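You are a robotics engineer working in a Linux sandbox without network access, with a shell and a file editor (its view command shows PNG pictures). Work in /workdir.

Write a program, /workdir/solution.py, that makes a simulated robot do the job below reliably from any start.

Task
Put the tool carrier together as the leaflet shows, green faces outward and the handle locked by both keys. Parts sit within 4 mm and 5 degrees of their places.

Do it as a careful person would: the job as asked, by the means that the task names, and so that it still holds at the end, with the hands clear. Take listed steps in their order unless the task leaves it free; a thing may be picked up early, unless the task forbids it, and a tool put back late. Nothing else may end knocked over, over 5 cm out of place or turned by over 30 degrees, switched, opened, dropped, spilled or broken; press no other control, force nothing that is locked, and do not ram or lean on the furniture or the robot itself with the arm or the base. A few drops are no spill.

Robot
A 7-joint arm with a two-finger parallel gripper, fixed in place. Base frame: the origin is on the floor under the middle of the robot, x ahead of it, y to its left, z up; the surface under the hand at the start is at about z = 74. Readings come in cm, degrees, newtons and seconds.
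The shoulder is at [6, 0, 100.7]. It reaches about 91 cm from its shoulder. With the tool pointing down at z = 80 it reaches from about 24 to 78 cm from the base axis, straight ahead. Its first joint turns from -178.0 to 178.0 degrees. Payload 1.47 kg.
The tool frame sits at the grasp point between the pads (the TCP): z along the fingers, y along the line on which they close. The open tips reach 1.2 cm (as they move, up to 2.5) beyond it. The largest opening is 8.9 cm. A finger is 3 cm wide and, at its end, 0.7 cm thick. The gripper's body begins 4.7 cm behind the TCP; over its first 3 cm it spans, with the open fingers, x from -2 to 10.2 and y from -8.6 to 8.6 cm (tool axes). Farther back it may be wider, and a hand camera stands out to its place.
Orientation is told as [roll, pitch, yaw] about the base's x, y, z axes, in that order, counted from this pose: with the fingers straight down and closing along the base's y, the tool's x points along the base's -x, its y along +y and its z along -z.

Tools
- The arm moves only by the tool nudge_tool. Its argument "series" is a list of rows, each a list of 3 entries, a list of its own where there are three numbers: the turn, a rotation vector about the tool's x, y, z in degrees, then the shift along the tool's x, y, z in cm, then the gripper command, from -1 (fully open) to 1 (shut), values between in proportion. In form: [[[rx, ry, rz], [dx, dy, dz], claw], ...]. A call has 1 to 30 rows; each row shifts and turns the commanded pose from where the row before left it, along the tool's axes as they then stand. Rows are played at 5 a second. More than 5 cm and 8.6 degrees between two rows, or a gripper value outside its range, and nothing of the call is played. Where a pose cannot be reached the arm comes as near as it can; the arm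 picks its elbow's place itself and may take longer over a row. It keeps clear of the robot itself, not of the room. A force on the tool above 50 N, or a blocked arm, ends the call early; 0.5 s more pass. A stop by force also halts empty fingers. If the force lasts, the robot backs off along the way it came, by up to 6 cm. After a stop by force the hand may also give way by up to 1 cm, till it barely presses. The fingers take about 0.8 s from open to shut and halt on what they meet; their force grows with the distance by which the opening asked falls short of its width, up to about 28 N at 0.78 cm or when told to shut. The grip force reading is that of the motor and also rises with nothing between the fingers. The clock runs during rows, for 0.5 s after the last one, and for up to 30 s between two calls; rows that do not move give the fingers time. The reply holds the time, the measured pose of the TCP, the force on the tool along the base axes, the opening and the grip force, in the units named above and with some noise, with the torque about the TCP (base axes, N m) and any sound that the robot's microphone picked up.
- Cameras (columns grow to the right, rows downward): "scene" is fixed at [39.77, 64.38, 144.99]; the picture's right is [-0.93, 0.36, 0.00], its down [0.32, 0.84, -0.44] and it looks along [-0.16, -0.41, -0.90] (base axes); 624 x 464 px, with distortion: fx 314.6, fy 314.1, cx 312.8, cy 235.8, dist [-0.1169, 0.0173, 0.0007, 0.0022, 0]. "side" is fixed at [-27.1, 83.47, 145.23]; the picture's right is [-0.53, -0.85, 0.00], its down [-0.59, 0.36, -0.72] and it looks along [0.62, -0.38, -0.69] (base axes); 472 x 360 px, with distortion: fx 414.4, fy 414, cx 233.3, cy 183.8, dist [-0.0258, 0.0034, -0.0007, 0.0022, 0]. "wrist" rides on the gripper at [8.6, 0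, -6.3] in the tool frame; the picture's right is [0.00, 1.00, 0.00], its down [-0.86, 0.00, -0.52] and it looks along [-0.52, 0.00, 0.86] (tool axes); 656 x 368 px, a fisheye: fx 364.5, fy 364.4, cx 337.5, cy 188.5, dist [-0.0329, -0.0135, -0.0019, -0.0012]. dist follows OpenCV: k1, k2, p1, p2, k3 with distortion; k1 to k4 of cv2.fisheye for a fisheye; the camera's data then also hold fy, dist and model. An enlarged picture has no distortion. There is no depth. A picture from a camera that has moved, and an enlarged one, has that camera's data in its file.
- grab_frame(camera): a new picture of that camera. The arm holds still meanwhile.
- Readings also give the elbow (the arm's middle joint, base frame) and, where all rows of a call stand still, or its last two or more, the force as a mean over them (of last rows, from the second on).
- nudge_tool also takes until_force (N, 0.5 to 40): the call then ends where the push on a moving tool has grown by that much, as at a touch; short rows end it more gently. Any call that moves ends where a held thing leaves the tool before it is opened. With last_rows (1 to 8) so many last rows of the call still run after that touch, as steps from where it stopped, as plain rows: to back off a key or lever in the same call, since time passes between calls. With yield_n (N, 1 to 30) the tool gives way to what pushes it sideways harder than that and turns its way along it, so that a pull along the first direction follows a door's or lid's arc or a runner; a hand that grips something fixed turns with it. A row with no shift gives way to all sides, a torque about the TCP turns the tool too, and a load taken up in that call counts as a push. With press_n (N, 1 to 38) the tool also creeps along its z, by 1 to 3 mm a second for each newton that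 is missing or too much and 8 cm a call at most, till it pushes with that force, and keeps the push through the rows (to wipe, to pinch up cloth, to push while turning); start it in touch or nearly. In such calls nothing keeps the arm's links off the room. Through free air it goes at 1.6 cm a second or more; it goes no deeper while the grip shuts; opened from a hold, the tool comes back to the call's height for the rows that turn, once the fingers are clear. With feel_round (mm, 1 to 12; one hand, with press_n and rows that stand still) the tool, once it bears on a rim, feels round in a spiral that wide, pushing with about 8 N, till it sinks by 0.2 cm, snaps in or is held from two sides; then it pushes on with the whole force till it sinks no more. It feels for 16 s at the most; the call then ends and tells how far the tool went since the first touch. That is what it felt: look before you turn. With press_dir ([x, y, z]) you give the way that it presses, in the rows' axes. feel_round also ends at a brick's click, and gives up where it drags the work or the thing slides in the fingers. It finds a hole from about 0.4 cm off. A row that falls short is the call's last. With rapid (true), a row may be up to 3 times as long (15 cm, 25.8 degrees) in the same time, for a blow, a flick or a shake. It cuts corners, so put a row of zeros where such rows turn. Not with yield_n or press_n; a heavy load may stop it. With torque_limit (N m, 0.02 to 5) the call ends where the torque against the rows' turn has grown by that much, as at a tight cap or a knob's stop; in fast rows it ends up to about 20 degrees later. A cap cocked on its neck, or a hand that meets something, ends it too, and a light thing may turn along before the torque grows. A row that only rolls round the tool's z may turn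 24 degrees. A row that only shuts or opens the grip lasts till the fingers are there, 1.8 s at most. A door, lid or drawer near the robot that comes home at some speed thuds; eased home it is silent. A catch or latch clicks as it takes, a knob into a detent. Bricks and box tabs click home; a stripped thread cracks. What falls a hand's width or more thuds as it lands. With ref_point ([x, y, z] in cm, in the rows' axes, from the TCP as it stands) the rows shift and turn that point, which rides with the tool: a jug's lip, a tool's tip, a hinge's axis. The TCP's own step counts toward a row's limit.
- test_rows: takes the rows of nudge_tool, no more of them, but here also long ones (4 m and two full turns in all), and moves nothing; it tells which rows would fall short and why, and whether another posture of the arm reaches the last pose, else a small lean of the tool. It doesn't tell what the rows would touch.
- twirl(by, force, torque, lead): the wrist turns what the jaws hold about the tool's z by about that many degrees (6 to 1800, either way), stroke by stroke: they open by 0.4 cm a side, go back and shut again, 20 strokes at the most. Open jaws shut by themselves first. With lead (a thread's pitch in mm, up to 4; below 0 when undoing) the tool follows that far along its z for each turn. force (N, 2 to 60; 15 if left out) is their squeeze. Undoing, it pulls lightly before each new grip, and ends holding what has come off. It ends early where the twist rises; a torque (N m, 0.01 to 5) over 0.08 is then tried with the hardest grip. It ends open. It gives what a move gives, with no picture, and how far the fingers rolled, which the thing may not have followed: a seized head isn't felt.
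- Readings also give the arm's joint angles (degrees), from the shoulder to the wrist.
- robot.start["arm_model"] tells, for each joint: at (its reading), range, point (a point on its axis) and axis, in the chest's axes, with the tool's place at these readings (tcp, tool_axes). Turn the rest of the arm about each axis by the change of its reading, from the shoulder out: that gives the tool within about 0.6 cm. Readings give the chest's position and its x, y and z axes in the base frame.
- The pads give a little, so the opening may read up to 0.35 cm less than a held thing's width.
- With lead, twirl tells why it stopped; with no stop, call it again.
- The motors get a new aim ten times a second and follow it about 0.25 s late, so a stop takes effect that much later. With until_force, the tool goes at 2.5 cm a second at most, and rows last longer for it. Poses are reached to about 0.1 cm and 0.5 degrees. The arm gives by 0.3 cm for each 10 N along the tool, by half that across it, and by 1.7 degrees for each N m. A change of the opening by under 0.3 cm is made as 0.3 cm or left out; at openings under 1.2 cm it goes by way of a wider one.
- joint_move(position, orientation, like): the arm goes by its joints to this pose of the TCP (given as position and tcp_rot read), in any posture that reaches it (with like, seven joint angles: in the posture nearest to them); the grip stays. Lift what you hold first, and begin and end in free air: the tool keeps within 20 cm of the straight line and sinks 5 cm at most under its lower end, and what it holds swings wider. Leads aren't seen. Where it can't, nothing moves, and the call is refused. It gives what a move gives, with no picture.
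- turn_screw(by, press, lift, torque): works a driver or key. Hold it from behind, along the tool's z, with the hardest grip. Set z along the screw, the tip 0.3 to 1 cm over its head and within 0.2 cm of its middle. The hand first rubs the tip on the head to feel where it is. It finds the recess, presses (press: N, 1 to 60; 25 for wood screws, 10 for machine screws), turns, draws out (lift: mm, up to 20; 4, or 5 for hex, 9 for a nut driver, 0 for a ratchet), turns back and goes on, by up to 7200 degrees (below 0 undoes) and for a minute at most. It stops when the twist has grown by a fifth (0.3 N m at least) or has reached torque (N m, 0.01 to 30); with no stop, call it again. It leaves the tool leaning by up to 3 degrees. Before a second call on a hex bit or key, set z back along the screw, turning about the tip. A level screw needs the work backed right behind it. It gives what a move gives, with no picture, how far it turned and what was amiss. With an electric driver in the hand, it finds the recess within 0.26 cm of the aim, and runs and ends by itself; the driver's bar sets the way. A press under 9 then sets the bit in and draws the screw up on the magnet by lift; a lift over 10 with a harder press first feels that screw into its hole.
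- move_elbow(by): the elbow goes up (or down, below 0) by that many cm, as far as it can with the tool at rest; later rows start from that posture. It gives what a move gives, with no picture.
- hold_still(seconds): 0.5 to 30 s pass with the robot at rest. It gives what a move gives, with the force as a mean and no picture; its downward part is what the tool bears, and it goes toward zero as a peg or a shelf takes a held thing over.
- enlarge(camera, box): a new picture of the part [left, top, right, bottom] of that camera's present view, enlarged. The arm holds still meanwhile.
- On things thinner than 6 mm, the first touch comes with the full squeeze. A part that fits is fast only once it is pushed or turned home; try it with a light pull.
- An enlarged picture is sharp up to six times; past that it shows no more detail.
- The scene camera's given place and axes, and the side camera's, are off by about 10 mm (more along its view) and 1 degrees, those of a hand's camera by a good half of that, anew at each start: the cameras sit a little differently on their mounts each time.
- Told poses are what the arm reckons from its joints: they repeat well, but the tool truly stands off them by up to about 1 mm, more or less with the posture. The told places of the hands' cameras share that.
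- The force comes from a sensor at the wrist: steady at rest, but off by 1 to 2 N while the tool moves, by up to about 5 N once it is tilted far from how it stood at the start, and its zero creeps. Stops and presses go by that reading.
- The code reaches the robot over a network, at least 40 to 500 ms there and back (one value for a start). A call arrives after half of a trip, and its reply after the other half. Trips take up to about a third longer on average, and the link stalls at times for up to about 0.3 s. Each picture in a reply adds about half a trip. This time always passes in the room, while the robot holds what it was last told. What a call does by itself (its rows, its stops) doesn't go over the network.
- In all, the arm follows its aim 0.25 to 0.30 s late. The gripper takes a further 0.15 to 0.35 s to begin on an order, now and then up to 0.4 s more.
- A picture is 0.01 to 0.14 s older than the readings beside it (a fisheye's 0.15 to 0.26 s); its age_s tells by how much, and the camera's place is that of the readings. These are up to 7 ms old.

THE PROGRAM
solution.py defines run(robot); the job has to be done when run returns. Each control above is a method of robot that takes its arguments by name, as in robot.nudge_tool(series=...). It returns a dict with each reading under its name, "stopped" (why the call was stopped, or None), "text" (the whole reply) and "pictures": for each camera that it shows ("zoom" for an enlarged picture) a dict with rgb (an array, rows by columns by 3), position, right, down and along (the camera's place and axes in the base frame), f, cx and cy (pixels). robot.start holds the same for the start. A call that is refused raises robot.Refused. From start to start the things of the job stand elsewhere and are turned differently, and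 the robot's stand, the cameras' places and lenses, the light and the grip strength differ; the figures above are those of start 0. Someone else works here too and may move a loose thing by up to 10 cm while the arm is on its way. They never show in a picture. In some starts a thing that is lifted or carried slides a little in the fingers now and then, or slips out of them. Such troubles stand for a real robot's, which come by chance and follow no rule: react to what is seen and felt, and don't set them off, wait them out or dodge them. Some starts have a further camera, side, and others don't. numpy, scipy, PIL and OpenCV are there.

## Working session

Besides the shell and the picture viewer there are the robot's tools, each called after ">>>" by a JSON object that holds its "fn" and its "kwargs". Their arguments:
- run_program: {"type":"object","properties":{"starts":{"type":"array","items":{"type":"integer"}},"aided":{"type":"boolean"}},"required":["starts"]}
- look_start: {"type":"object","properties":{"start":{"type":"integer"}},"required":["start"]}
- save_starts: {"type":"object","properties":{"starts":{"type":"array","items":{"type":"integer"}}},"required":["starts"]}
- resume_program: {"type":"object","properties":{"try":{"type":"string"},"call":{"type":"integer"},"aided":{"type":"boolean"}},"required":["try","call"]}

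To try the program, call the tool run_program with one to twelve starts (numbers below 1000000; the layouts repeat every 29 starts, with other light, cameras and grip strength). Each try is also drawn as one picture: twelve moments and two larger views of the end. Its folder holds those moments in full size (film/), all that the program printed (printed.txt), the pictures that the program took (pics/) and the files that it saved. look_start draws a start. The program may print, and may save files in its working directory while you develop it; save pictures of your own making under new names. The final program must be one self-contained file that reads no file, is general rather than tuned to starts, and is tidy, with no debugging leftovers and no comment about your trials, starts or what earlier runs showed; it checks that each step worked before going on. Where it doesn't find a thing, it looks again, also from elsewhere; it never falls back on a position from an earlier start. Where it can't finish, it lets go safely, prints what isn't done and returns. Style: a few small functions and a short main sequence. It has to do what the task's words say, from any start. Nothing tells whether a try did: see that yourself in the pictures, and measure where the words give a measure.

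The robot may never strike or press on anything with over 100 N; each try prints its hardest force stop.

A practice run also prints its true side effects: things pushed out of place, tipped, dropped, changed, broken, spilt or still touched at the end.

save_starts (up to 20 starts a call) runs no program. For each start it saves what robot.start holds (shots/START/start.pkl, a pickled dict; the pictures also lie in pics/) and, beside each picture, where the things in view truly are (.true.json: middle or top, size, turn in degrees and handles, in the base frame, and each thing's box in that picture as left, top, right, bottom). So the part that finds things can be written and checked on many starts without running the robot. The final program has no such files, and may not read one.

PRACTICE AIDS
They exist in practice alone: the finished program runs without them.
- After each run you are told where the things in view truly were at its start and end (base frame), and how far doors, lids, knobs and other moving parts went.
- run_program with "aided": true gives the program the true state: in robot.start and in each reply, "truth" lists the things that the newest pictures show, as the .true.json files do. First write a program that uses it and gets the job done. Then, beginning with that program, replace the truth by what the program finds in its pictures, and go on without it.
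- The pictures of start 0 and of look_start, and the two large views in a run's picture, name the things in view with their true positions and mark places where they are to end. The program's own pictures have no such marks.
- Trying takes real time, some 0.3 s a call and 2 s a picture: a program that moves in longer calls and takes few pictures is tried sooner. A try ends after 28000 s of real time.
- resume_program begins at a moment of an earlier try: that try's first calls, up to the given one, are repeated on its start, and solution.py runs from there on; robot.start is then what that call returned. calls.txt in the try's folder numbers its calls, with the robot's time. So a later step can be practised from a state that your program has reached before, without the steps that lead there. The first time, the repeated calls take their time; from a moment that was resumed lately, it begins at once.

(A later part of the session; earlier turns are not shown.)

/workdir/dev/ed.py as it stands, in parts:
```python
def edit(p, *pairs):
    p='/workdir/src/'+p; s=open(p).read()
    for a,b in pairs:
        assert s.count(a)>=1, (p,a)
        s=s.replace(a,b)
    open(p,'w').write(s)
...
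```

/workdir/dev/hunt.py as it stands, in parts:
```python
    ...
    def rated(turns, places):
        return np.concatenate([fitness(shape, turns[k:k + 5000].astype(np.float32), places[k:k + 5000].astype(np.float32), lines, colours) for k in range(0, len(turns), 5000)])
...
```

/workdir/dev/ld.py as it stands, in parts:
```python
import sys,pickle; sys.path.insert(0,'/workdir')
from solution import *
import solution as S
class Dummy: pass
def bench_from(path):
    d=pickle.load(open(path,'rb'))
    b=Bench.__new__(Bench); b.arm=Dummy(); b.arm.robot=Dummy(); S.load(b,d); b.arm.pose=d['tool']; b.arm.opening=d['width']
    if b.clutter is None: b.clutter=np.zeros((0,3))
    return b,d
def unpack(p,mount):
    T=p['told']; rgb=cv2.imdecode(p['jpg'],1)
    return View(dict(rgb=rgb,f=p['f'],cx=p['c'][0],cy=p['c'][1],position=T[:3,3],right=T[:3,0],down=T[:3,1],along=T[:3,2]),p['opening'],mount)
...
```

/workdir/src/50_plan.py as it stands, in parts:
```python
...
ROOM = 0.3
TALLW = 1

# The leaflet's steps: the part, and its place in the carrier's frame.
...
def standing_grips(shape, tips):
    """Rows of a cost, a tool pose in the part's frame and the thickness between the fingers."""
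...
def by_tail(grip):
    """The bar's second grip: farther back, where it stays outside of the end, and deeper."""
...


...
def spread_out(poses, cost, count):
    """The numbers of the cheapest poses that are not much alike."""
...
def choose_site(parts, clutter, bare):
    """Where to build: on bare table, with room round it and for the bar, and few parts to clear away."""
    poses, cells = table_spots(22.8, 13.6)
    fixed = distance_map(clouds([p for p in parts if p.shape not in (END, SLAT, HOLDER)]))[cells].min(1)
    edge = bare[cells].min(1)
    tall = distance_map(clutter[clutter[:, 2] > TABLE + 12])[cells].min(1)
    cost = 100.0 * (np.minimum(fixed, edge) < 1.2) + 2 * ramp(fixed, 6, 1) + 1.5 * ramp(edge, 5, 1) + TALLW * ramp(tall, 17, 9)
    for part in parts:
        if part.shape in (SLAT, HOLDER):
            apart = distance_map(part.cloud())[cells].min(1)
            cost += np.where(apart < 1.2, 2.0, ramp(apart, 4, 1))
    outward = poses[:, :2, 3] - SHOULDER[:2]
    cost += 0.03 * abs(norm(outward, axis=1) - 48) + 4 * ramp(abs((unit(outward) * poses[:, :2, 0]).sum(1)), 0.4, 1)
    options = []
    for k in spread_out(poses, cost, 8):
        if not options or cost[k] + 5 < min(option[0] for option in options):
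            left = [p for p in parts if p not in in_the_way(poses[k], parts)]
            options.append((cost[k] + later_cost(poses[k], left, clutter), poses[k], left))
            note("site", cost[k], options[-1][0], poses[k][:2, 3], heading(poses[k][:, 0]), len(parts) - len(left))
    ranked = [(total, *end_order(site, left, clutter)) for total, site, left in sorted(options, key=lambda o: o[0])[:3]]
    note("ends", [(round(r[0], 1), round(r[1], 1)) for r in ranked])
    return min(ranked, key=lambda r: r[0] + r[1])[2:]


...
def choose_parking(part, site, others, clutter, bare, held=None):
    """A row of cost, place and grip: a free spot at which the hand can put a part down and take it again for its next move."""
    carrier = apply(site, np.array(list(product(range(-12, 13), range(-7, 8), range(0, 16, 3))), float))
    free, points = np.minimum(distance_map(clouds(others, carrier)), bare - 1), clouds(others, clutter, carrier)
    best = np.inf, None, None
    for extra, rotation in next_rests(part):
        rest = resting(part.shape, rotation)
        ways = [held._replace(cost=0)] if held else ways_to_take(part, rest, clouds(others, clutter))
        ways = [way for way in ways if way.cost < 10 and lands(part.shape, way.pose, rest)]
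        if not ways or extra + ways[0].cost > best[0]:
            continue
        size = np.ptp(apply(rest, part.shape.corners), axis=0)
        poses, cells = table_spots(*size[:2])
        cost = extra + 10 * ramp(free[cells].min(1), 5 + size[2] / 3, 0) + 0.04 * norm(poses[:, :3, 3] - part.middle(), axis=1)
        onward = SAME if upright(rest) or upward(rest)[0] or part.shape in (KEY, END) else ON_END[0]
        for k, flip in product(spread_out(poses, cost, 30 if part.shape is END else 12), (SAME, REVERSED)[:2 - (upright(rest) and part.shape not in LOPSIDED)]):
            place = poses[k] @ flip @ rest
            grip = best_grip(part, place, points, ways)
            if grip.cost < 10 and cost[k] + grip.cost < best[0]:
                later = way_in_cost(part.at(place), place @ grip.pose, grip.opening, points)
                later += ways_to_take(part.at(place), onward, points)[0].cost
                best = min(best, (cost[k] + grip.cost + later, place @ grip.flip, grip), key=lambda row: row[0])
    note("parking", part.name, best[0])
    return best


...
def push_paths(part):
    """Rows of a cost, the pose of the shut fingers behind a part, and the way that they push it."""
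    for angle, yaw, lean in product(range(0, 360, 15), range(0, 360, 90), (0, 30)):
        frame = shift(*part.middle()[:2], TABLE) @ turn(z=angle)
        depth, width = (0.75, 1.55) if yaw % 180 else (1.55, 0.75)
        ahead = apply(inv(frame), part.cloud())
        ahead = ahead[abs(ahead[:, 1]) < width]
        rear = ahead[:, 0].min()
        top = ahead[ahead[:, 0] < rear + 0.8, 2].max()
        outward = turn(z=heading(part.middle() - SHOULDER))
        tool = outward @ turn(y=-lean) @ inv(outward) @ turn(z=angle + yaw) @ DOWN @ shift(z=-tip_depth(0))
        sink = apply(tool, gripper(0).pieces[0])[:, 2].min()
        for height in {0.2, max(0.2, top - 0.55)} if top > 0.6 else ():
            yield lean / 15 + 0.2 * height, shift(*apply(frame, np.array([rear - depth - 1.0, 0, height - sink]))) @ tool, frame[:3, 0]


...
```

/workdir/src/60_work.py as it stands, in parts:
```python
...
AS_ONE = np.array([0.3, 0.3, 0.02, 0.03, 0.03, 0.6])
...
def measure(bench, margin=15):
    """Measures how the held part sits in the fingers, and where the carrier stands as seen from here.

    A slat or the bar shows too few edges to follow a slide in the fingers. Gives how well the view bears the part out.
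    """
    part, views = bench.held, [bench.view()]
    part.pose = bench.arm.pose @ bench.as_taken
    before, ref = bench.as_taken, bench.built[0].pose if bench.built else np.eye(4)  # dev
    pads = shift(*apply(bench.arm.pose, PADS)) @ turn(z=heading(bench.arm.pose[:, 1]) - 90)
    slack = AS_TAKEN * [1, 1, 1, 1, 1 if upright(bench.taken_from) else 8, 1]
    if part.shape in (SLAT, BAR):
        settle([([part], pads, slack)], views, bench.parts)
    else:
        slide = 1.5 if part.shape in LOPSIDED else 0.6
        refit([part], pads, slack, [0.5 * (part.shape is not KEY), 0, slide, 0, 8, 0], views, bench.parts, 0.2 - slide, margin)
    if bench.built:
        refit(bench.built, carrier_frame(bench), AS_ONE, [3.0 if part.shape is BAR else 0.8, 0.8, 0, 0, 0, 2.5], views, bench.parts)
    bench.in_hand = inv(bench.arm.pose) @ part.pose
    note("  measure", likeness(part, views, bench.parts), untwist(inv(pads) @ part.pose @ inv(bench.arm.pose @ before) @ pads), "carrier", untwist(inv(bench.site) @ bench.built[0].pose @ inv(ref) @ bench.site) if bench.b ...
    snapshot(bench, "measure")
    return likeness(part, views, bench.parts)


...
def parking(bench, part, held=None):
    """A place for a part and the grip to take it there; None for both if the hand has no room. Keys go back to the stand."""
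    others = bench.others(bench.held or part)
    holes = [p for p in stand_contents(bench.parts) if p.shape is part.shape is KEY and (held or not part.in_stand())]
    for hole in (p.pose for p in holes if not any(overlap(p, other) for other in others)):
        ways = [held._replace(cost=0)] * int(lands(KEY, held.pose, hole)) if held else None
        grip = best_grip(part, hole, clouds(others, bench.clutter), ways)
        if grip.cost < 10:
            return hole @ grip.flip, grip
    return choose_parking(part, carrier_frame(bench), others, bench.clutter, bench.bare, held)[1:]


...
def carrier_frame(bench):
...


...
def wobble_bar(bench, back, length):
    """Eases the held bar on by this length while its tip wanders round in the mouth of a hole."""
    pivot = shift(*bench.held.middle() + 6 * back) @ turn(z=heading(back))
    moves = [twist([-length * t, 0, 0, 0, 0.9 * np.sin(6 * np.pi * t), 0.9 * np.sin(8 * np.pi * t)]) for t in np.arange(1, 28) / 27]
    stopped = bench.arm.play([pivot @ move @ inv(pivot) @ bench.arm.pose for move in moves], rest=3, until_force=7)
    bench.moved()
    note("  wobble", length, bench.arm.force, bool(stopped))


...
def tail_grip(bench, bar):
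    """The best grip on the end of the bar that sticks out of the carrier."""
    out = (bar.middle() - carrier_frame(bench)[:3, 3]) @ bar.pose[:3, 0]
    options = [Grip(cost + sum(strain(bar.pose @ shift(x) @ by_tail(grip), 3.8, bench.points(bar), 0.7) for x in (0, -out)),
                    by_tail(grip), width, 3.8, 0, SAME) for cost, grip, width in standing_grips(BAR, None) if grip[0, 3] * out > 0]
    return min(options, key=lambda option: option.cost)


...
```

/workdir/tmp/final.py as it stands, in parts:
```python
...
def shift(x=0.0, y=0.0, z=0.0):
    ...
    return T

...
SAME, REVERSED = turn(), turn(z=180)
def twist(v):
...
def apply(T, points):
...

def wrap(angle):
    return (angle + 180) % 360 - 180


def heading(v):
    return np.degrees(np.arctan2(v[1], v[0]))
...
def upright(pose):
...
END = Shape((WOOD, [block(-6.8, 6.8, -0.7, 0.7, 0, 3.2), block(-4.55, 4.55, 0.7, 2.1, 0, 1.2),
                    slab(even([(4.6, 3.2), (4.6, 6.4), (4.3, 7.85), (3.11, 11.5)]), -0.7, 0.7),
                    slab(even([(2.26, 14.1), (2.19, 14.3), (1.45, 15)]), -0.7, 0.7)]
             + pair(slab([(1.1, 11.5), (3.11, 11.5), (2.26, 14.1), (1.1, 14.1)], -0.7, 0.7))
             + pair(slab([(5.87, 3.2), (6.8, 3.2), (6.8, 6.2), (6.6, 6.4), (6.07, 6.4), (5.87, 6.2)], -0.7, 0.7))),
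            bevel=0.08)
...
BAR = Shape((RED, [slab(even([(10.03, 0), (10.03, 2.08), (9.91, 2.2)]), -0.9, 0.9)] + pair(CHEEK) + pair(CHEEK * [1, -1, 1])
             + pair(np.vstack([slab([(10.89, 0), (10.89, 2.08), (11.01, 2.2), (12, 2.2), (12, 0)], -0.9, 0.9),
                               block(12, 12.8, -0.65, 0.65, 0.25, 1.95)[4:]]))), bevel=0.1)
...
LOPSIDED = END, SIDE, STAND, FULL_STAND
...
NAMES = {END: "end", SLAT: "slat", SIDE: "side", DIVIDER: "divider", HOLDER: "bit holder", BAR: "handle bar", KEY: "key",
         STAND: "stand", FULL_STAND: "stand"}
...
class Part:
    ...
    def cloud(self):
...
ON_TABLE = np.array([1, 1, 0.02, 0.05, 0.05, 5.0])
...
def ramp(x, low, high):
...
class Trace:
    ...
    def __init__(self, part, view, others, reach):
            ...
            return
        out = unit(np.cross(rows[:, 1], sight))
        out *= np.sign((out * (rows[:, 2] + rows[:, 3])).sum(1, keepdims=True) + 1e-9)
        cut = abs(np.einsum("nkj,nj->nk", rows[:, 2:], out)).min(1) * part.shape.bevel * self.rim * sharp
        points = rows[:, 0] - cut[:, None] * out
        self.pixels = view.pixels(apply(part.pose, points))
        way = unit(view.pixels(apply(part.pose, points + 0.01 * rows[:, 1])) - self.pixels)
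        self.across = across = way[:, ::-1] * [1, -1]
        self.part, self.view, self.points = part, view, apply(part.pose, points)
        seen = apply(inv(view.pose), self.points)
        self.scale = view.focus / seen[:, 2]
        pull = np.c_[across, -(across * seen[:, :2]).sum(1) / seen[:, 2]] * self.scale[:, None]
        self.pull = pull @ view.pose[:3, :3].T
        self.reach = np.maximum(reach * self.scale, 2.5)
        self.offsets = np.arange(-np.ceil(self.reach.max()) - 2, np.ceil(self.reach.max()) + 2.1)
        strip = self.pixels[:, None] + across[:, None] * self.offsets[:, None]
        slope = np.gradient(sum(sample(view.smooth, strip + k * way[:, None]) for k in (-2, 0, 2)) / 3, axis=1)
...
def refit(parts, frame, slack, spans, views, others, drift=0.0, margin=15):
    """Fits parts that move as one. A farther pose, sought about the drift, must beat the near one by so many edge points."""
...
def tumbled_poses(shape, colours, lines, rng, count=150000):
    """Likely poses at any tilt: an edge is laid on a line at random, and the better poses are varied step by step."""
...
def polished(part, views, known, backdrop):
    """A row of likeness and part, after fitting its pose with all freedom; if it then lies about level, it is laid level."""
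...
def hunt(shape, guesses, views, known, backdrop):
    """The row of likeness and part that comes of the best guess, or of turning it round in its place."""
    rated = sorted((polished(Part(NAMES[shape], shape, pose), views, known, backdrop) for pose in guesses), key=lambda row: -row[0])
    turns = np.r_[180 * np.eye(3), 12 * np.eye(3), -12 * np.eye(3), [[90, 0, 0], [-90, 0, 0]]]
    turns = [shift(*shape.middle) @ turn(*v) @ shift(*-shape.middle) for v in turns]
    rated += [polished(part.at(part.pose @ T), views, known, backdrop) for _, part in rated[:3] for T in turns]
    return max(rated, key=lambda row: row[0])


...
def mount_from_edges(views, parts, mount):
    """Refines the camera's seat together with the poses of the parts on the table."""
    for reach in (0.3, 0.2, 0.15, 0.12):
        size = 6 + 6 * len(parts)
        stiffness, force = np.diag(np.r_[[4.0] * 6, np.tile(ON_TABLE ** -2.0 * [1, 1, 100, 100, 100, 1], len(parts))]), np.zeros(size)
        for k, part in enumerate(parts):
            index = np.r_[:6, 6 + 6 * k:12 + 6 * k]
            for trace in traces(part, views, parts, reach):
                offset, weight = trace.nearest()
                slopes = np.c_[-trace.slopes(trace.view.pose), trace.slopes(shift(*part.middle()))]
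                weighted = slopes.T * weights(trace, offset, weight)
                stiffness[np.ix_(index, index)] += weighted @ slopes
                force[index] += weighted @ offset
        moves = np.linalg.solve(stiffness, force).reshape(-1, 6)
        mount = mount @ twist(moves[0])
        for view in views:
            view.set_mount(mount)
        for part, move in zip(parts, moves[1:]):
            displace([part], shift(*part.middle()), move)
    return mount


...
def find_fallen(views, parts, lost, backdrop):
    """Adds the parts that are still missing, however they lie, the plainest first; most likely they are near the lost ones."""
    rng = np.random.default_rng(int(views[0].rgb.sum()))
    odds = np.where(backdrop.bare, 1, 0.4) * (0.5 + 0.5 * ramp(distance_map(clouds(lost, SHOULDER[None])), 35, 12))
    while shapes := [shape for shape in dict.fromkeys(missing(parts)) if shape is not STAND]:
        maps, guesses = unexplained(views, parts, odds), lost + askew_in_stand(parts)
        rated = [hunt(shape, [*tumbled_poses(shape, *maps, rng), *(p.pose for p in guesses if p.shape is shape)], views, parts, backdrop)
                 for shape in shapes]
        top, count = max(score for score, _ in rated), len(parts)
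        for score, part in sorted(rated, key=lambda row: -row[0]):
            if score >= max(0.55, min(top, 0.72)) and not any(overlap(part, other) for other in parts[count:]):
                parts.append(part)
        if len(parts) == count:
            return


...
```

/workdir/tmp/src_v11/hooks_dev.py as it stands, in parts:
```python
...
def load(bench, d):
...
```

```bash
cd /workdir/dev; cat > t_tall.py <<'E'
from ld import *
import glob
for f in sorted(glob.glob('../runs/05[4-8]_*/state0.pkl')+glob.glob('../runs/060_*/state0.pkl')):
    b,d=bench_from(f); c=b.clutter
    print(f.split('/')[2], len(c), [(int((c[:,2]>z).sum())) for z in (77,80,86,92)], c[:,2].max().round())
E
python3 t_tall.py; cat > t_tv.py <<'E'
from ld import *
import sys
d=pickle.load(open('../runs/%s/tour1.pkl'%sys.argv[1],'rb'))
ims=[cv2.resize(cv2.imdecode(v['jpg'],1)[:,:,::-1],(320,320)) for v in d['views']]
cv2.imwrite('../tmp/m.png',np.vstack([np.hstack(ims[k:k+4]) for k in range(0,16,4)]))
E
python3 t_tv.py 057_start58
```

```text
054_start39 2111 [761, 551, 216, 28] 95.0
054_start40 1826 [219, 113, 4, 0] 87.0
054_start41 1609 [257, 159, 35, 0] 91.0
054_start42 2142 [664, 476, 184, 19] 95.0
054_start43 2010 [317, 197, 21, 0] 89.0
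055_start43 1955 [270, 163, 8, 0] 88.0
055_start44 1734 [242, 160, 46, 13] 94.0
055_start45 1983 [246, 124, 15, 0] 89.0
055_start46 1927 [194, 88, 0, 0] 85.0
055_start48 1682 [372, 262, 79, 0] 92.0
056_start49 1675 [151, 75, 4, 0] 86.0
056_start51 2461 [1094, 839, 436, 137] 96.0
056_start53 2327 [609, 388, 159, 54] 96.0
056_start55 1805 [386, 264, 109, 25] 96.0
056_start56 2081 [484, 294, 84, 12] 93.0
057_start58 1577 [118, 56, 0, 0] 85.0
057_start59 2224 [874, 665, 278, 56] 96.0
057_start60 2010 [580, 416, 169, 29] 95.0
057_start61 2224 [932, 741, 381, 105] 96.0
057_start62 1996 [669, 470, 175, 25] 95.0
058_start63 1923 [505, 347, 119, 0] 92.0
058_start64 2025 [569, 391, 142, 30] 96.0
058_start65 1842 [395, 266, 55, 0] 90.0
058_start66 2209 [230, 109, 0, 0] 86.0
058_start67 2129 [406, 299, 92, 0] 92.0
060_start68 2063 [712, 526, 174, 11] 94.0
060_start69 1934 [245, 129, 4, 0] 87.0
060_start70 1967 [560, 392, 131, 25] 96.0
060_start71 2692 [1180, 877, 411, 89] 96.0
060_start72 2066 [578, 389, 122, 19] 95.0
```

View /workdir/tmp/m.png

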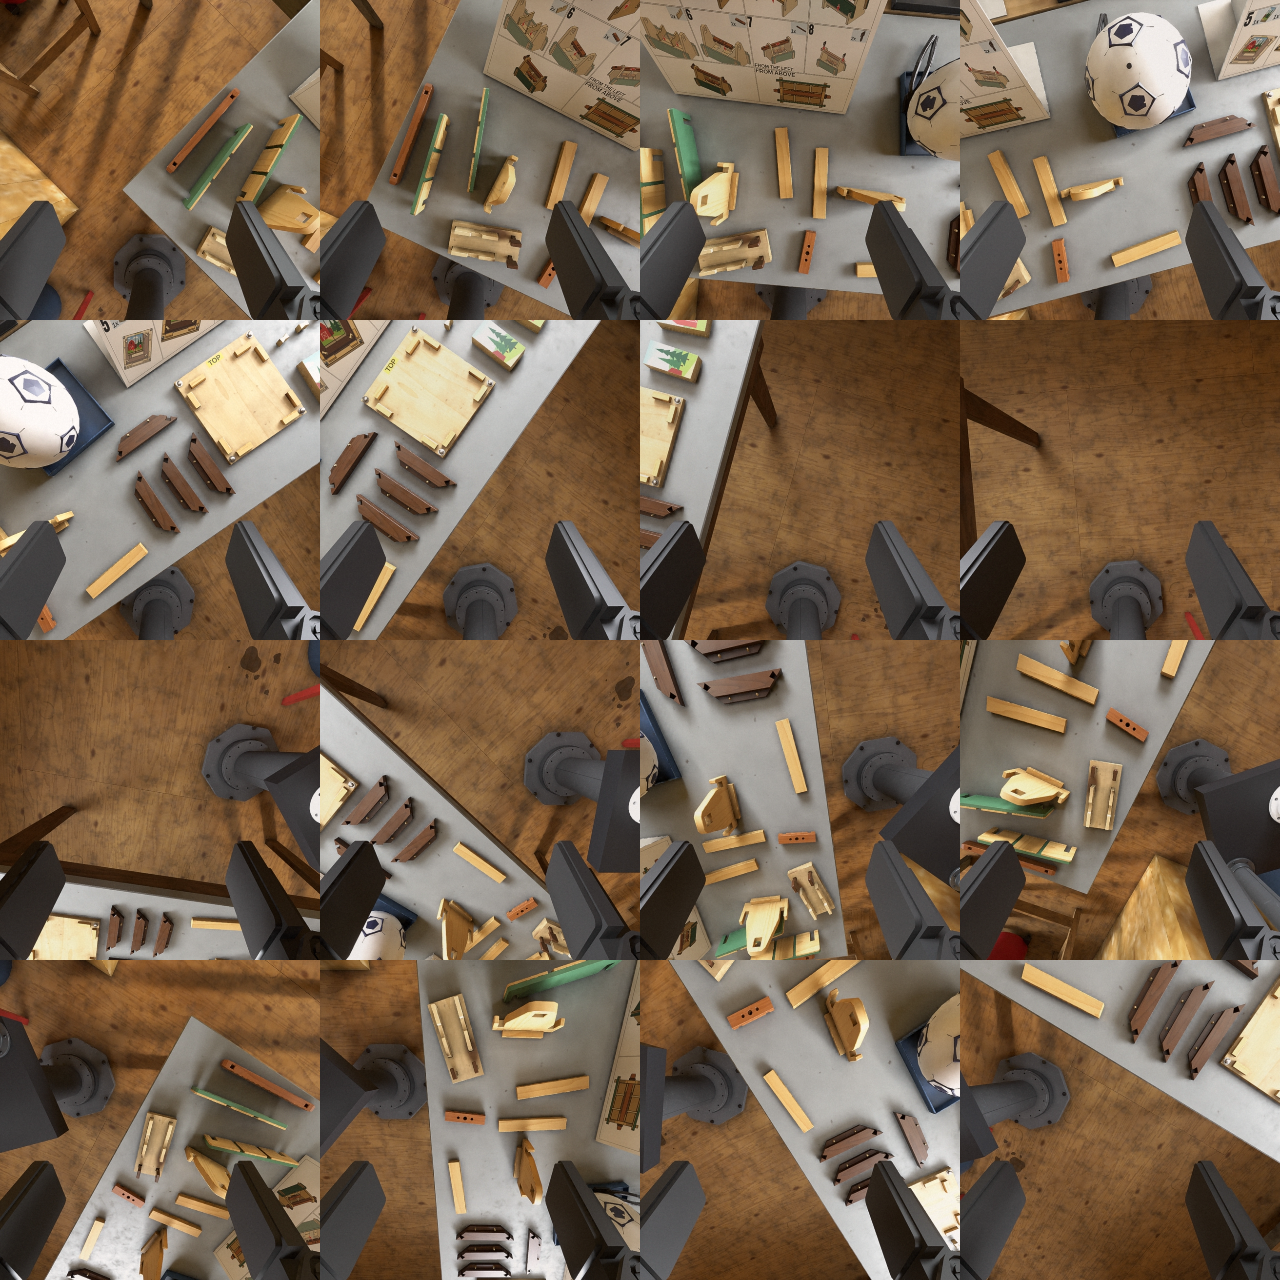

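```bash
cd /workdir; ls shots | tr '\n' ' '; ls shots/5/pics; python3 - <<'E'
import json,glob
for s in range(29):
    out={}
    for f in glob.glob('/workdir/shots/%d/pics/*.true.json'%s):
        d=json.load(open(f)); L=d if isinstance(d,list) else d.get('things',d)
        for t in L:
            if 'ball' in t['name'] or 'leaflet' in t['name']: out[t['name']]=(t.get('centre') or t.get('middle'),t.get('size'))
    print(s,out)
E
```

```text
0 1 10 11 12 13 14 15 16 17 18 19 2 20 21 22 23 24 25 26 27 28 3 4 5 6 7 8 9 000_scene.json
000_scene.png
000_scene.true.json
000_side.json
000_side.png
000_side.true.json
000_wrist.json
000_wrist.png
000_wrist.true.json
0 {}
1 {}
2 {'carrier leaflet': ([77.4, 17.2, 87.3], [42.0, 19.3, 26.5])}
3 {}
4 {'carrier leaflet': ([76.6, 15.9, 87.3], [42.0, 19.3, 26.5])}
5 {}
6 {'soccer ball': ([75.9, -28.1, 84.2], [19.6, 19.6, 19.6])}
7 {}
8 {}
9 {'carrier leaflet': ([55.6, 62.5, 87.3], [42.0, 19.3, 26.5])}
10 {}
11 {}
12 {}
13 {}
14 {}
15 {}
16 {}
17 {}
18 {}
19 {}
20 {}
21 {}
22 {'carrier leaflet': ([75.5, 9.9, 87.3], [42.0, 19.3, 26.5])}
23 {}
24 {}
25 {}
26 {}
27 {'carrier leaflet': ([55.1, 70.5, 87.3], [42.0, 19.3, 26.5])}
28 {'soccer ball': ([80.2, 43.0, 84.2], [19.6, 19.6, 19.6])}
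```

```bash
cd /workdir/dev; cat > t_bare.py <<'E'
from ld import *
balls={'060_start71':(74.6,-28.1),'060_start68':(73.1,-34.1),'060_start70':(77.8,34.2),'058_start63':(81.6,37.5),'057_start58':None,'058_start64':(75.9,-28.1),'058_start66':None,'055_start46':None}
ims=[]
for r,c in balls.items():
    b,d=bench_from('../runs/%s/state2.pkl'%r)
    im=np.dstack([np.where(b.bare>0,120+np.minimum(b.bare,10)*13,40)]*3).astype(np.uint8)
    px=lambda p:(int((p[1]+60)/0.4),int((p[0]+20)/0.4))
    for p in b.clutter: cv2.circle(im,px(p),0,(0,0,255) if p[2]>77 else (255,0,0),-1)
    for q in b.built:
        for p in q.cloud()[::3]: cv2.circle(im,px(p),0,(0,160,0),-1)
    if c: cv2.circle(im,px(c),int(9.8/.4),(0,255,255),1)
    ims.append(cv2.resize(im[::-1,::-1][:200],None,fx=1.5,fy=1.5))
cv2.imwrite('../tmp/m.png',np.vstack([np.hstack(ims[k:k+2]) for k in range(0,8,2)]))
E
python3 t_bare.py
```

```text
(no output)
```

View /workdir/tmp/m.png

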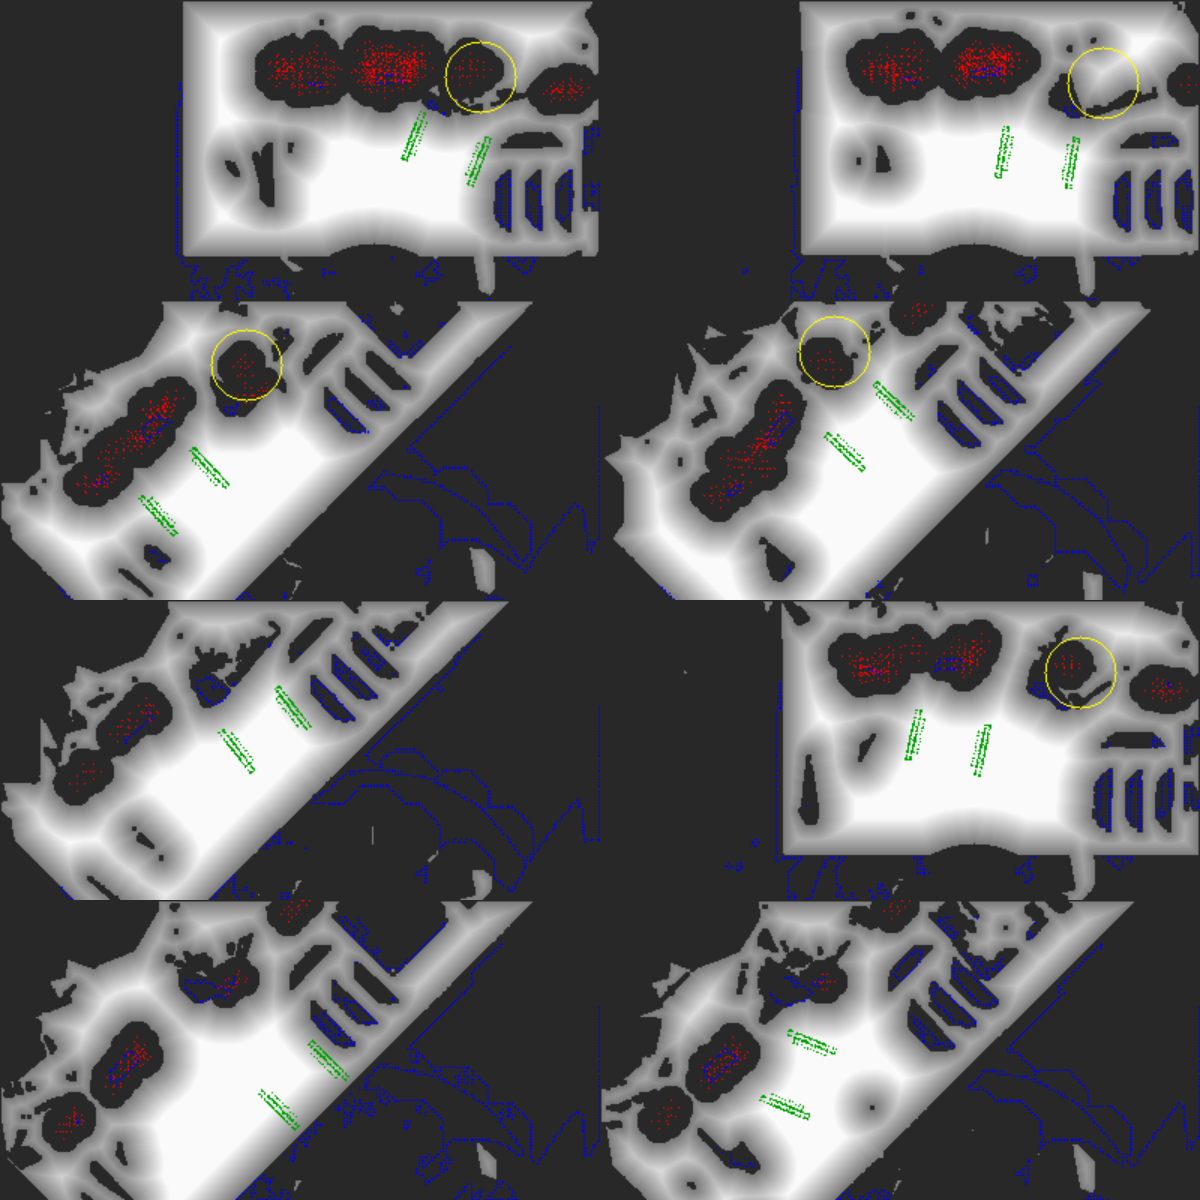

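```bash
cd /workdir/dev; grep -n "wrap(" ../src/*.py | head; python3 - <<'E'
from ed import *
edit('../src/50_plan.py',('''    cost = 100.0 * (np.minimum(fixed, edge) < 1.2) + 2 * ramp(fixed, 6, 1) + 1.5 * ramp(edge, 5, 1) + TALLW * ramp(tall, 17, 9)
''','''    cost = 100.0 * (np.minimum(fixed, edge) < 1.2) + 2 * ramp(fixed, 6, 1) + 1.5 * ramp(edge, 5, 1) + 1.5 * ramp(tall, 17, 9)
'''),('TALLW = 1\n',''),
('''        for k, flip in product(spread_out(poses, cost, 30 if part.shape is END else 12), (SAME, REVERSED)[:2 - (upright(rest) and part.shape not in LOPSIDED)]):
''','''        flips = [SAME] if upright(rest) and part.shape not in LOPSIDED else [SAME, REVERSED]
        for k, flip in product(spread_out(poses, cost, 30 if part.shape is END else 12), flips):
'''),
('''            yield lean / 15 + 0.2 * height, shift(*apply(frame, np.array([rear - depth - 1.0, 0, height - sink]))) @ tool, frame[:3, 0]
''','''            behind = apply(frame, np.array([rear - depth - 1.0, 0, height - sink]))
            yield lean / 15 + 0.2 * height, shift(*behind) @ tool, frame[:3, 0]
'''))
edit('../src/10_base.py',('''def wrap(angle):
    return (angle + 180) % 360 - 180


''',''))
edit('../src/40_see.py',('self.part, self.view, self.points = part, view, apply(part.pose, points)','self.view, self.points = view, apply(part.pose, points)'),
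('''    rated = sorted((polished(Part(NAMES[shape], shape, pose), views, known, backdrop) for pose in guesses), key=lambda row: -row[0])
''','''    rated = [polished(Part(NAMES[shape], shape, pose), views, known, backdrop) for pose in guesses]
    rated.sort(key=lambda row: -row[0])
'''),
('''        stiffness, force = np.diag(np.r_[[4.0] * 6, np.tile(ON_TABLE ** -2.0 * [1, 1, 100, 100, 100, 1], len(parts))]), np.zeros(size)
''','''        stiffness = np.diag(np.r_[[4.0] * 6, np.tile(ON_TABLE ** -2.0 * [1, 1, 100, 100, 100, 1], len(parts))])
        force = np.zeros(len(stiffness))
'''),('''        size = 6 + 6 * len(parts)
''',''),
('''        rated = [hunt(shape, [*tumbled_poses(shape, *maps, rng), *(p.pose for p in guesses if p.shape is shape)], views, parts, backdrop)
                 for shape in shapes]
''','''        rated = [hunt(shape, [*tumbled_poses(shape, *maps, rng), *(p.pose for p in guesses if p.shape is shape)],
                      views, parts, backdrop) for shape in shapes]
'''))
edit('../src/60_work.py',
('''        refit(bench.built, carrier_frame(bench), AS_ONE, [3.0 if part.shape is BAR else 0.8, 0.8, 0, 0, 0, 2.5], views, bench.parts)
''','''        dragged = 3.0 if part.shape is BAR else 0.8
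        refit(bench.built, carrier_frame(bench), AS_ONE, [dragged, 0.8, 0, 0, 0, 2.5], views, bench.parts)
'''),
('''    """A place for a part and the grip to take it there; None for both if the hand has no room. Keys go back to the stand."""''',
 '''    """A place for a part, for a key in the stand, and the grip to take it there; None for both if the hand has no room."""'''),
('''    moves = [twist([-length * t, 0, 0, 0, 0.9 * np.sin(6 * np.pi * t), 0.9 * np.sin(8 * np.pi * t)]) for t in np.arange(1, 28) / 27]
''','''    moves = [twist([-length * t, 0, 0, 0, 0.9 * np.sin(6 * np.pi * t), 0.9 * np.sin(8 * np.pi * t)])
             for t in np.arange(1, 28) / 27]
'''),
('''                    by_tail(grip), width, 3.8, 0, SAME) for cost, grip, width in standing_grips(BAR, None) if grip[0, 3] * out > 0]
''','''                    by_tail(grip), width, 3.8, 0, SAME)
               for cost, grip, width in standing_grips(BAR, None) if grip[0, 3] * out > 0]
'''))
E
cd ..; grep -n "\.part\b" src/*.py; bash src/build.sh None 13 9; python3 dev/strip.py tmp/final.py
```

```text
../src/10_base.py:63:def wrap(angle):
2038 lines; longest 131
```

>>> {"fn": "run_program", "kwargs": {"starts": [73,74,75,76,77]}}

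```text
start 73: the program ran to its end; ended at 2486 s after 1035 calls; force stops 0; side effects: none; picture: runs/061_start73/film.png
truly, at the start (base frame, cm): carrier end middle [39.1, 55.7, 81.5], turned -30.0 degrees; carrier end middle [66.2, 33.4, 81.5], turned -163.0 degrees; floor slat middle [50.3, 33.2, 74.7], turned -48.0 degrees; floor slat middle [56.4, 22.3, 74.7], turned 46.0 degrees; floor slat middle [61.4, 13.1, 74.7], turned 28.0 degrees; carrier side middle [30.7, 58.7, 77.2], turned 44.0 degrees; carrier divider middle [33.2, 34.2, 76.4], turned 48.0 degrees; handle key middle [39.8, 28.4, 77.3], turned 48.0 degrees; carrier side middle [28.3, 66.8, 77.2], turned -124.0 degrees; carrier divider middle [36.4, 37.8, 76.4], turned 48.0 degrees; handle key middle [43.0, 32.0, 77.3], turned 48.0 degrees; bit holder middle [51.9, 51.0, 74.8], turned -8.0 degrees; handle bar middle [20.2, 73.5, 75.1], turned 52.0 degrees; slotted stand middle [36.6, 34.4, 74.9], turned -42.0 degrees
truly, at the end (base frame, cm): carrier end middle [63.6, 11.1, 81.5], turned -50.0 degrees; carrier end middle [52.0, 40.8, 81.0], turned 125.0 degrees; floor slat middle [43.1, 50.6, 76.0], turned 137.0 degrees; floor slat middle [44.8, 53.5, 74.7], turned -42.0 degrees; floor slat middle [40.8, 48.3, 76.0], turned 137.0 degrees; carrier side middle [18.6, 62.3, 77.2], turned -112.0 degrees; carrier divider middle [10.1, 60.5, 74.4], turned -34.0 degrees; handle key middle [39.8, 28.4, 77.3], turned 48.0 degrees; carrier side middle [24.3, 60.9, 77.2], turned -107.0 degrees; carrier divider middle [31.3, 58.3, 74.4], turned 147.0 degrees; handle key middle [43.0, 32.0, 77.3], turned 48.0 degrees; bit holder middle [27.4, 46.9, 74.8], turned -114.0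 degrees; handle bar middle [57.6, 32.5, 81.2], turned 123.0 degrees; slotted stand middle [36.6, 34.4, 74.9], turned -42.0 degrees; carrier leaflet middle [59.9, 73.8, 87.3], turned -58.0 degrees
Step 1: the end slipped out of the fingers.
Step 11: the handle bar is not where it was.
Step 2: the handle bar had to be pushed free.
Step 2: the handle bar had to be pushed free.
Step 2: the divider is not where it was.
Step 2: the divider slipped out of the fingers.
Step 2: the slat had to be pushed free.
Step 2: the slat is in the way of the fingers.
Not done: end, slat, slat, slat, side, side, divider, divider, bit holder, handle bar, key, key

start 74: the program ran to its end; ended at 1075 s after 464 calls; force stops 0; side effects: none; picture: runs/061_start74/film.png
truly, at the start (base frame, cm): carrier end middle [30.9, 59.3, 81.5], turned -77.0 degrees; carrier end middle [63.0, 39.2, 81.5], turned -130.0 degrees; floor slat middle [47.0, 52.2, 74.7], turned -142.0 degrees; floor slat middle [44.5, 29.5, 74.7], turned 45.0 degrees; floor slat middle [52.7, 24.7, 74.7], turned 57.0 degrees; carrier side middle [21.7, 62.3, 77.2], turned 40.0 degrees; carrier divider middle [21.7, 43.9, 76.4], turned 55.0 degrees; handle key middle [28.9, 38.9, 77.3], turned 55.0 degrees; carrier side middle [15.0, 66.4, 77.2], turned -140.0 degrees; carrier divider middle [24.5, 47.9, 76.4], turned 55.0 degrees; handle key middle [31.7, 42.8, 77.3], turned 55.0 degrees; bit holder middle [42.3, 35.8, 74.8], turned 40.0 degrees; handle bar middle [17.7, 79.4, 75.1], turned -132.0 degrees; slotted stand middle [25.1, 44.5, 74.9], turned -35.0 degrees
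truly, at the end (base frame, cm): carrier end middle [60.0, 28.9, 81.5], turned 105.0 degrees; carrier end middle [55.6, 45.5, 81.5], turned -75.0 degrees; floor slat middle [60.6, 37.9, 75.9], turned 105.0 degrees; floor slat middle [57.7, 37.1, 75.9], turned 105.0 degrees; floor slat middle [54.8, 36.4, 75.9], turned -75.0 degrees; carrier side middle [62.9, 38.5, 77.2], turned 105.0 degrees; carrier divider middle [58.7, 33.9, 78.5], turned 105.0 degrees; handle key middle [55.2, 47.4, 87.5], turned -75.0 degrees; carrier side middle [52.7, 35.9, 77.2], turned -75.0 degrees; carrier divider middle [56.9, 40.5, 78.5], turned 105.0 degrees; handle key middle [60.5, 27.1, 87.5], turned -75.0 degrees; bit holder middle [57.8, 37.3, 80.0], turned 105.0 degrees; handle bar middle [57.8, 37.2, 86.8], turned -75.0 degrees; soccer ball middle [79.4, 48.0, 84.2], turned -61.0 degrees; walnut rail middle [64.5, 15.7, 74.9], turned 44.0 degrees; walnut rail middle [81.4, 21.3, 74.9], turned -44.0 degrees
Step 1: the slat is not where it was.
The tool carrier is together and its handle is locked.

start 75: the program ran to its end; ended at 1676 s after 672 calls; force stops 0; side effects: none; picture: runs/061_start75/film.png
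truly, at the start (base frame, cm): carrier end middle [31.3, 58.2, 81.5], turned -52.0 degrees; carrier end middle [62.1, 35.2, 81.5], turned -111.0 degrees; floor slat middle [42.4, 45.5, 74.7], turned -171.0 degrees; floor slat middle [44.3, 28.9, 74.7], turned -114.0 degrees; floor slat middle [54.9, 18.6, 74.7], turned 56.0 degrees; carrier side middle [14.0, 59.3, 77.2], turned 53.0 degrees; carrier divider middle [23.8, 38.3, 76.4], turned 60.0 degrees; handle key middle [31.4, 33.9, 77.3], turned 60.0 degrees; carrier side middle [16.5, 68.8, 77.2], turned -137.0 degrees; carrier divider middle [26.2, 42.4, 76.4], turned 60.0 degrees; handle key middle [33.8, 38.0, 77.3], turned 60.0 degrees; bit holder middle [33.9, 68.3, 74.8], turned 45.0 degrees; handle bar middle [16.1, 77.0, 75.1], turned 54.0 degrees; slotted stand middle [27.1, 39.2, 74.9], turned -30.0 degrees
truly, at the end (base frame, cm): carrier end middle [55.1, 18.0, 81.5], turned 139.0 degrees; carrier end middle [42.1, 29.4, 81.5], turned -41.0 degrees; floor slat middle [50.6, 26.0, 75.9], turned -41.0 degrees; floor slat middle [46.7, 21.5, 75.9], turned 139.0 degrees; floor slat middle [48.7, 23.7, 75.9], turned 139.0 degrees; carrier side middle [52.0, 27.6, 77.2], turned 139.0 degrees; carrier divider middle [51.1, 21.4, 78.5], turned -41.0 degrees; handle key middle [56.5, 16.7, 87.5], turned 139.0 degrees; carrier side middle [45.1, 19.8, 77.2], turned -41.0 degrees; carrier divider middle [46.0, 25.9, 78.5], turned 139.0 degrees; handle key middle [40.8, 30.6, 87.5], turned -41.0 degrees; bit holder middle [48.5, 23.7, 80.0], turned -41.0 degrees; handle bar middle [48.7, 23.6, 86.8], turned -41.0 degrees; walnut rail middle [61.0, 12.1, 74.9], turned 44.0 degrees; walnut rail middle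 [66.6, 6.5, 74.9], turned 46.0 degrees; slotted stand middle [27.1, 39.2, 74.9], turned -30.0 degrees
truly, parts that move: third grey pliers jaw turns from 0 (shut) to 28 (open) degrees: 27.4 at the start, 27.4 to 27.4 on the way, 27.4 at the end
Step 1: the slat slipped out of the fingers.
Step 3: the slat slipped out of the fingers.
Step 10: the bit holder slipped out of the fingers.
The tool carrier is together and its handle is locked.

start 76: the program ran to its end; ended at 1221 s after 473 calls; force stops 0; side effects: none; picture: runs/061_start76/film.png
truly, at the start (base frame, cm): carrier end middle [37.3, 50.4, 81.5], turned -47.0 degrees; carrier end middle [70.4, 29.7, 81.5], turned -138.0 degrees; floor slat middle [54.7, 42.1, 74.7], turned 145.0 degrees; floor slat middle [57.7, 25.3, 74.7], turned 40.0 degrees; floor slat middle [55.9, 10.1, 74.7], turned 54.0 degrees; carrier side middle [21.6, 51.6, 77.2], turned 44.0 degrees; carrier divider middle [25.6, 38.2, 76.4], turned 24.0 degrees; handle key middle [29.2, 30.2, 77.3], turned 24.0 degrees; carrier side middle [21.5, 60.2, 77.2], turned -148.0 degrees; carrier divider middle [30.0, 40.2, 76.4], turned 24.0 degrees; handle key middle [33.6, 32.1, 77.3], turned 24.0 degrees; bit holder middle [41.6, 26.9, 74.8], turned 122.0 degrees; handle bar middle [15.2, 63.0, 75.1], turned 47.0 degrees; slotted stand middle [28.8, 37.0, 74.9], turned -66.0 degrees
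truly, at the end (base frame, cm): carrier end middle [55.6, 10.3, 81.5], turned 91.0 degrees; carrier end middle [55.4, 27.5, 81.5], turned -89.0 degrees; floor slat middle [58.5, 18.9, 75.9], turned -89.0 degrees; floor slat middle [55.5, 18.9, 75.9], turned 91.0 degrees; floor slat middle [52.4, 18.9, 75.9], turned 91.0 degrees; carrier side middle [50.3, 18.8, 77.2], turned -89.0 degrees; carrier divider middle [55.6, 15.5, 78.5], turned -89.0 degrees; handle key middle [55.4, 29.4, 87.5], turned -89.0 degrees; carrier side middle [60.7, 19.0, 77.2], turned 91.0 degrees; carrier divider middle [55.5, 22.3, 78.5], turned 91.0 degrees; handle key middle [55.7, 8.4, 87.5], turned -89.0 degrees; bit holder middle [55.6, 19.0, 80.0], turned -89.0 degrees; handle bar middle [55.5, 18.9, 86.8], turned 91.0 degrees; walnut rail middle [68.0, 5.1, 74.9], turned 44.0 degrees; walnut rail middle [73.7, -0.6, 74.9], turned 46.0 degrees; soccer ball middle [82.4, 34.9, 84.2], turned -62.0 degrees
Step 1: the slat is not where it was.
The tool carrier is together and its handle is locked.

start 77: the program ran to its end; ended at 1796 s after 764 calls; force stops 0; side effects: none; picture: runs/061_start77/film.png
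truly, at the start (base frame, cm): carrier end middle [33.2, 54.5, 81.5], turned -56.0 degrees; carrier end middle [63.0, 45.1, 81.5], turned -138.0 degrees; floor slat middle [50.1, 21.3, 74.7], turned 47.0 degrees; floor slat middle [60.1, 18.2, 74.7], turned 44.0 degrees; floor slat middle [53.5, 37.1, 74.7], turned -117.0 degrees; carrier side middle [21.7, 54.7, 77.2], turned 41.0 degrees; carrier divider middle [31.4, 30.5, 76.4], turned 69.0 degrees; handle key middle [39.6, 27.4, 77.3], turned 69.0 degrees; carrier side middle [16.8, 58.9, 77.2], turned -130.0 degrees; carrier divider middle [33.1, 35.0, 76.4], turned 69.0 degrees; handle key middle [41.3, 31.9, 77.3], turned 69.0 degrees; bit holder middle [38.6, 46.7, 74.8], turned 118.0 degrees; handle bar middle [14.1, 66.3, 75.1], turned 41.0 degrees; slotted stand middle [34.5, 31.9, 74.9], turned -21.0 degrees
truly, at the end (base frame, cm): carrier end middle [47.3, 18.5, 81.5], turned -45.0 degrees; carrier end middle [59.5, 6.3, 81.5], turned 135.0 degrees; floor slat middle [53.4, 12.5, 75.9], turned -45.0 degrees; floor slat middle [51.2, 10.3, 75.9], turned 135.0 degrees; floor slat middle [55.5, 14.6, 75.9], turned -45.0 degrees; carrier side middle [49.7, 8.7, 77.2], turned -45.0 degrees; carrier divider middle [51.0, 14.8, 78.5], turned 135.0 degrees; handle key middle [46.0, 19.8, 87.5], turned 135.0 degrees; carrier side middle [57.1, 16.1, 77.2], turned 135.0 degrees; carrier divider middle [55.7, 10.0, 78.5], turned 135.0 degrees; handle key middle [60.9, 5.0, 87.5], turned 134.0 degrees; bit holder middle [53.4, 12.4, 80.0], turned 134.0 degrees; handle bar middle [53.4, 12.4, 86.8], turned -45.0 degrees; walnut rail middle [68.0, 5.1, 74.9], turned 44.0 degrees; walnut rail middle [73.7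, -0.6, 74.9], turned 46.0 degrees; slotted stand middle [34.5, 31.9, 74.9], turned -21.0 degrees
truly, parts that move: third grey pliers jaw turns from 0 (shut) to 28 (open) degrees: 13.1 at the start, 13.1 to 13.1 on the way, 13.1 at the end
Step 1: the end slipped out of the fingers.
Step 5: the slat was not found.
Step 8: the divider does not sit in its place.
Step 10: the bit holder slipped out of the fingers.
The tool carrier is together and its handle is locked.
```

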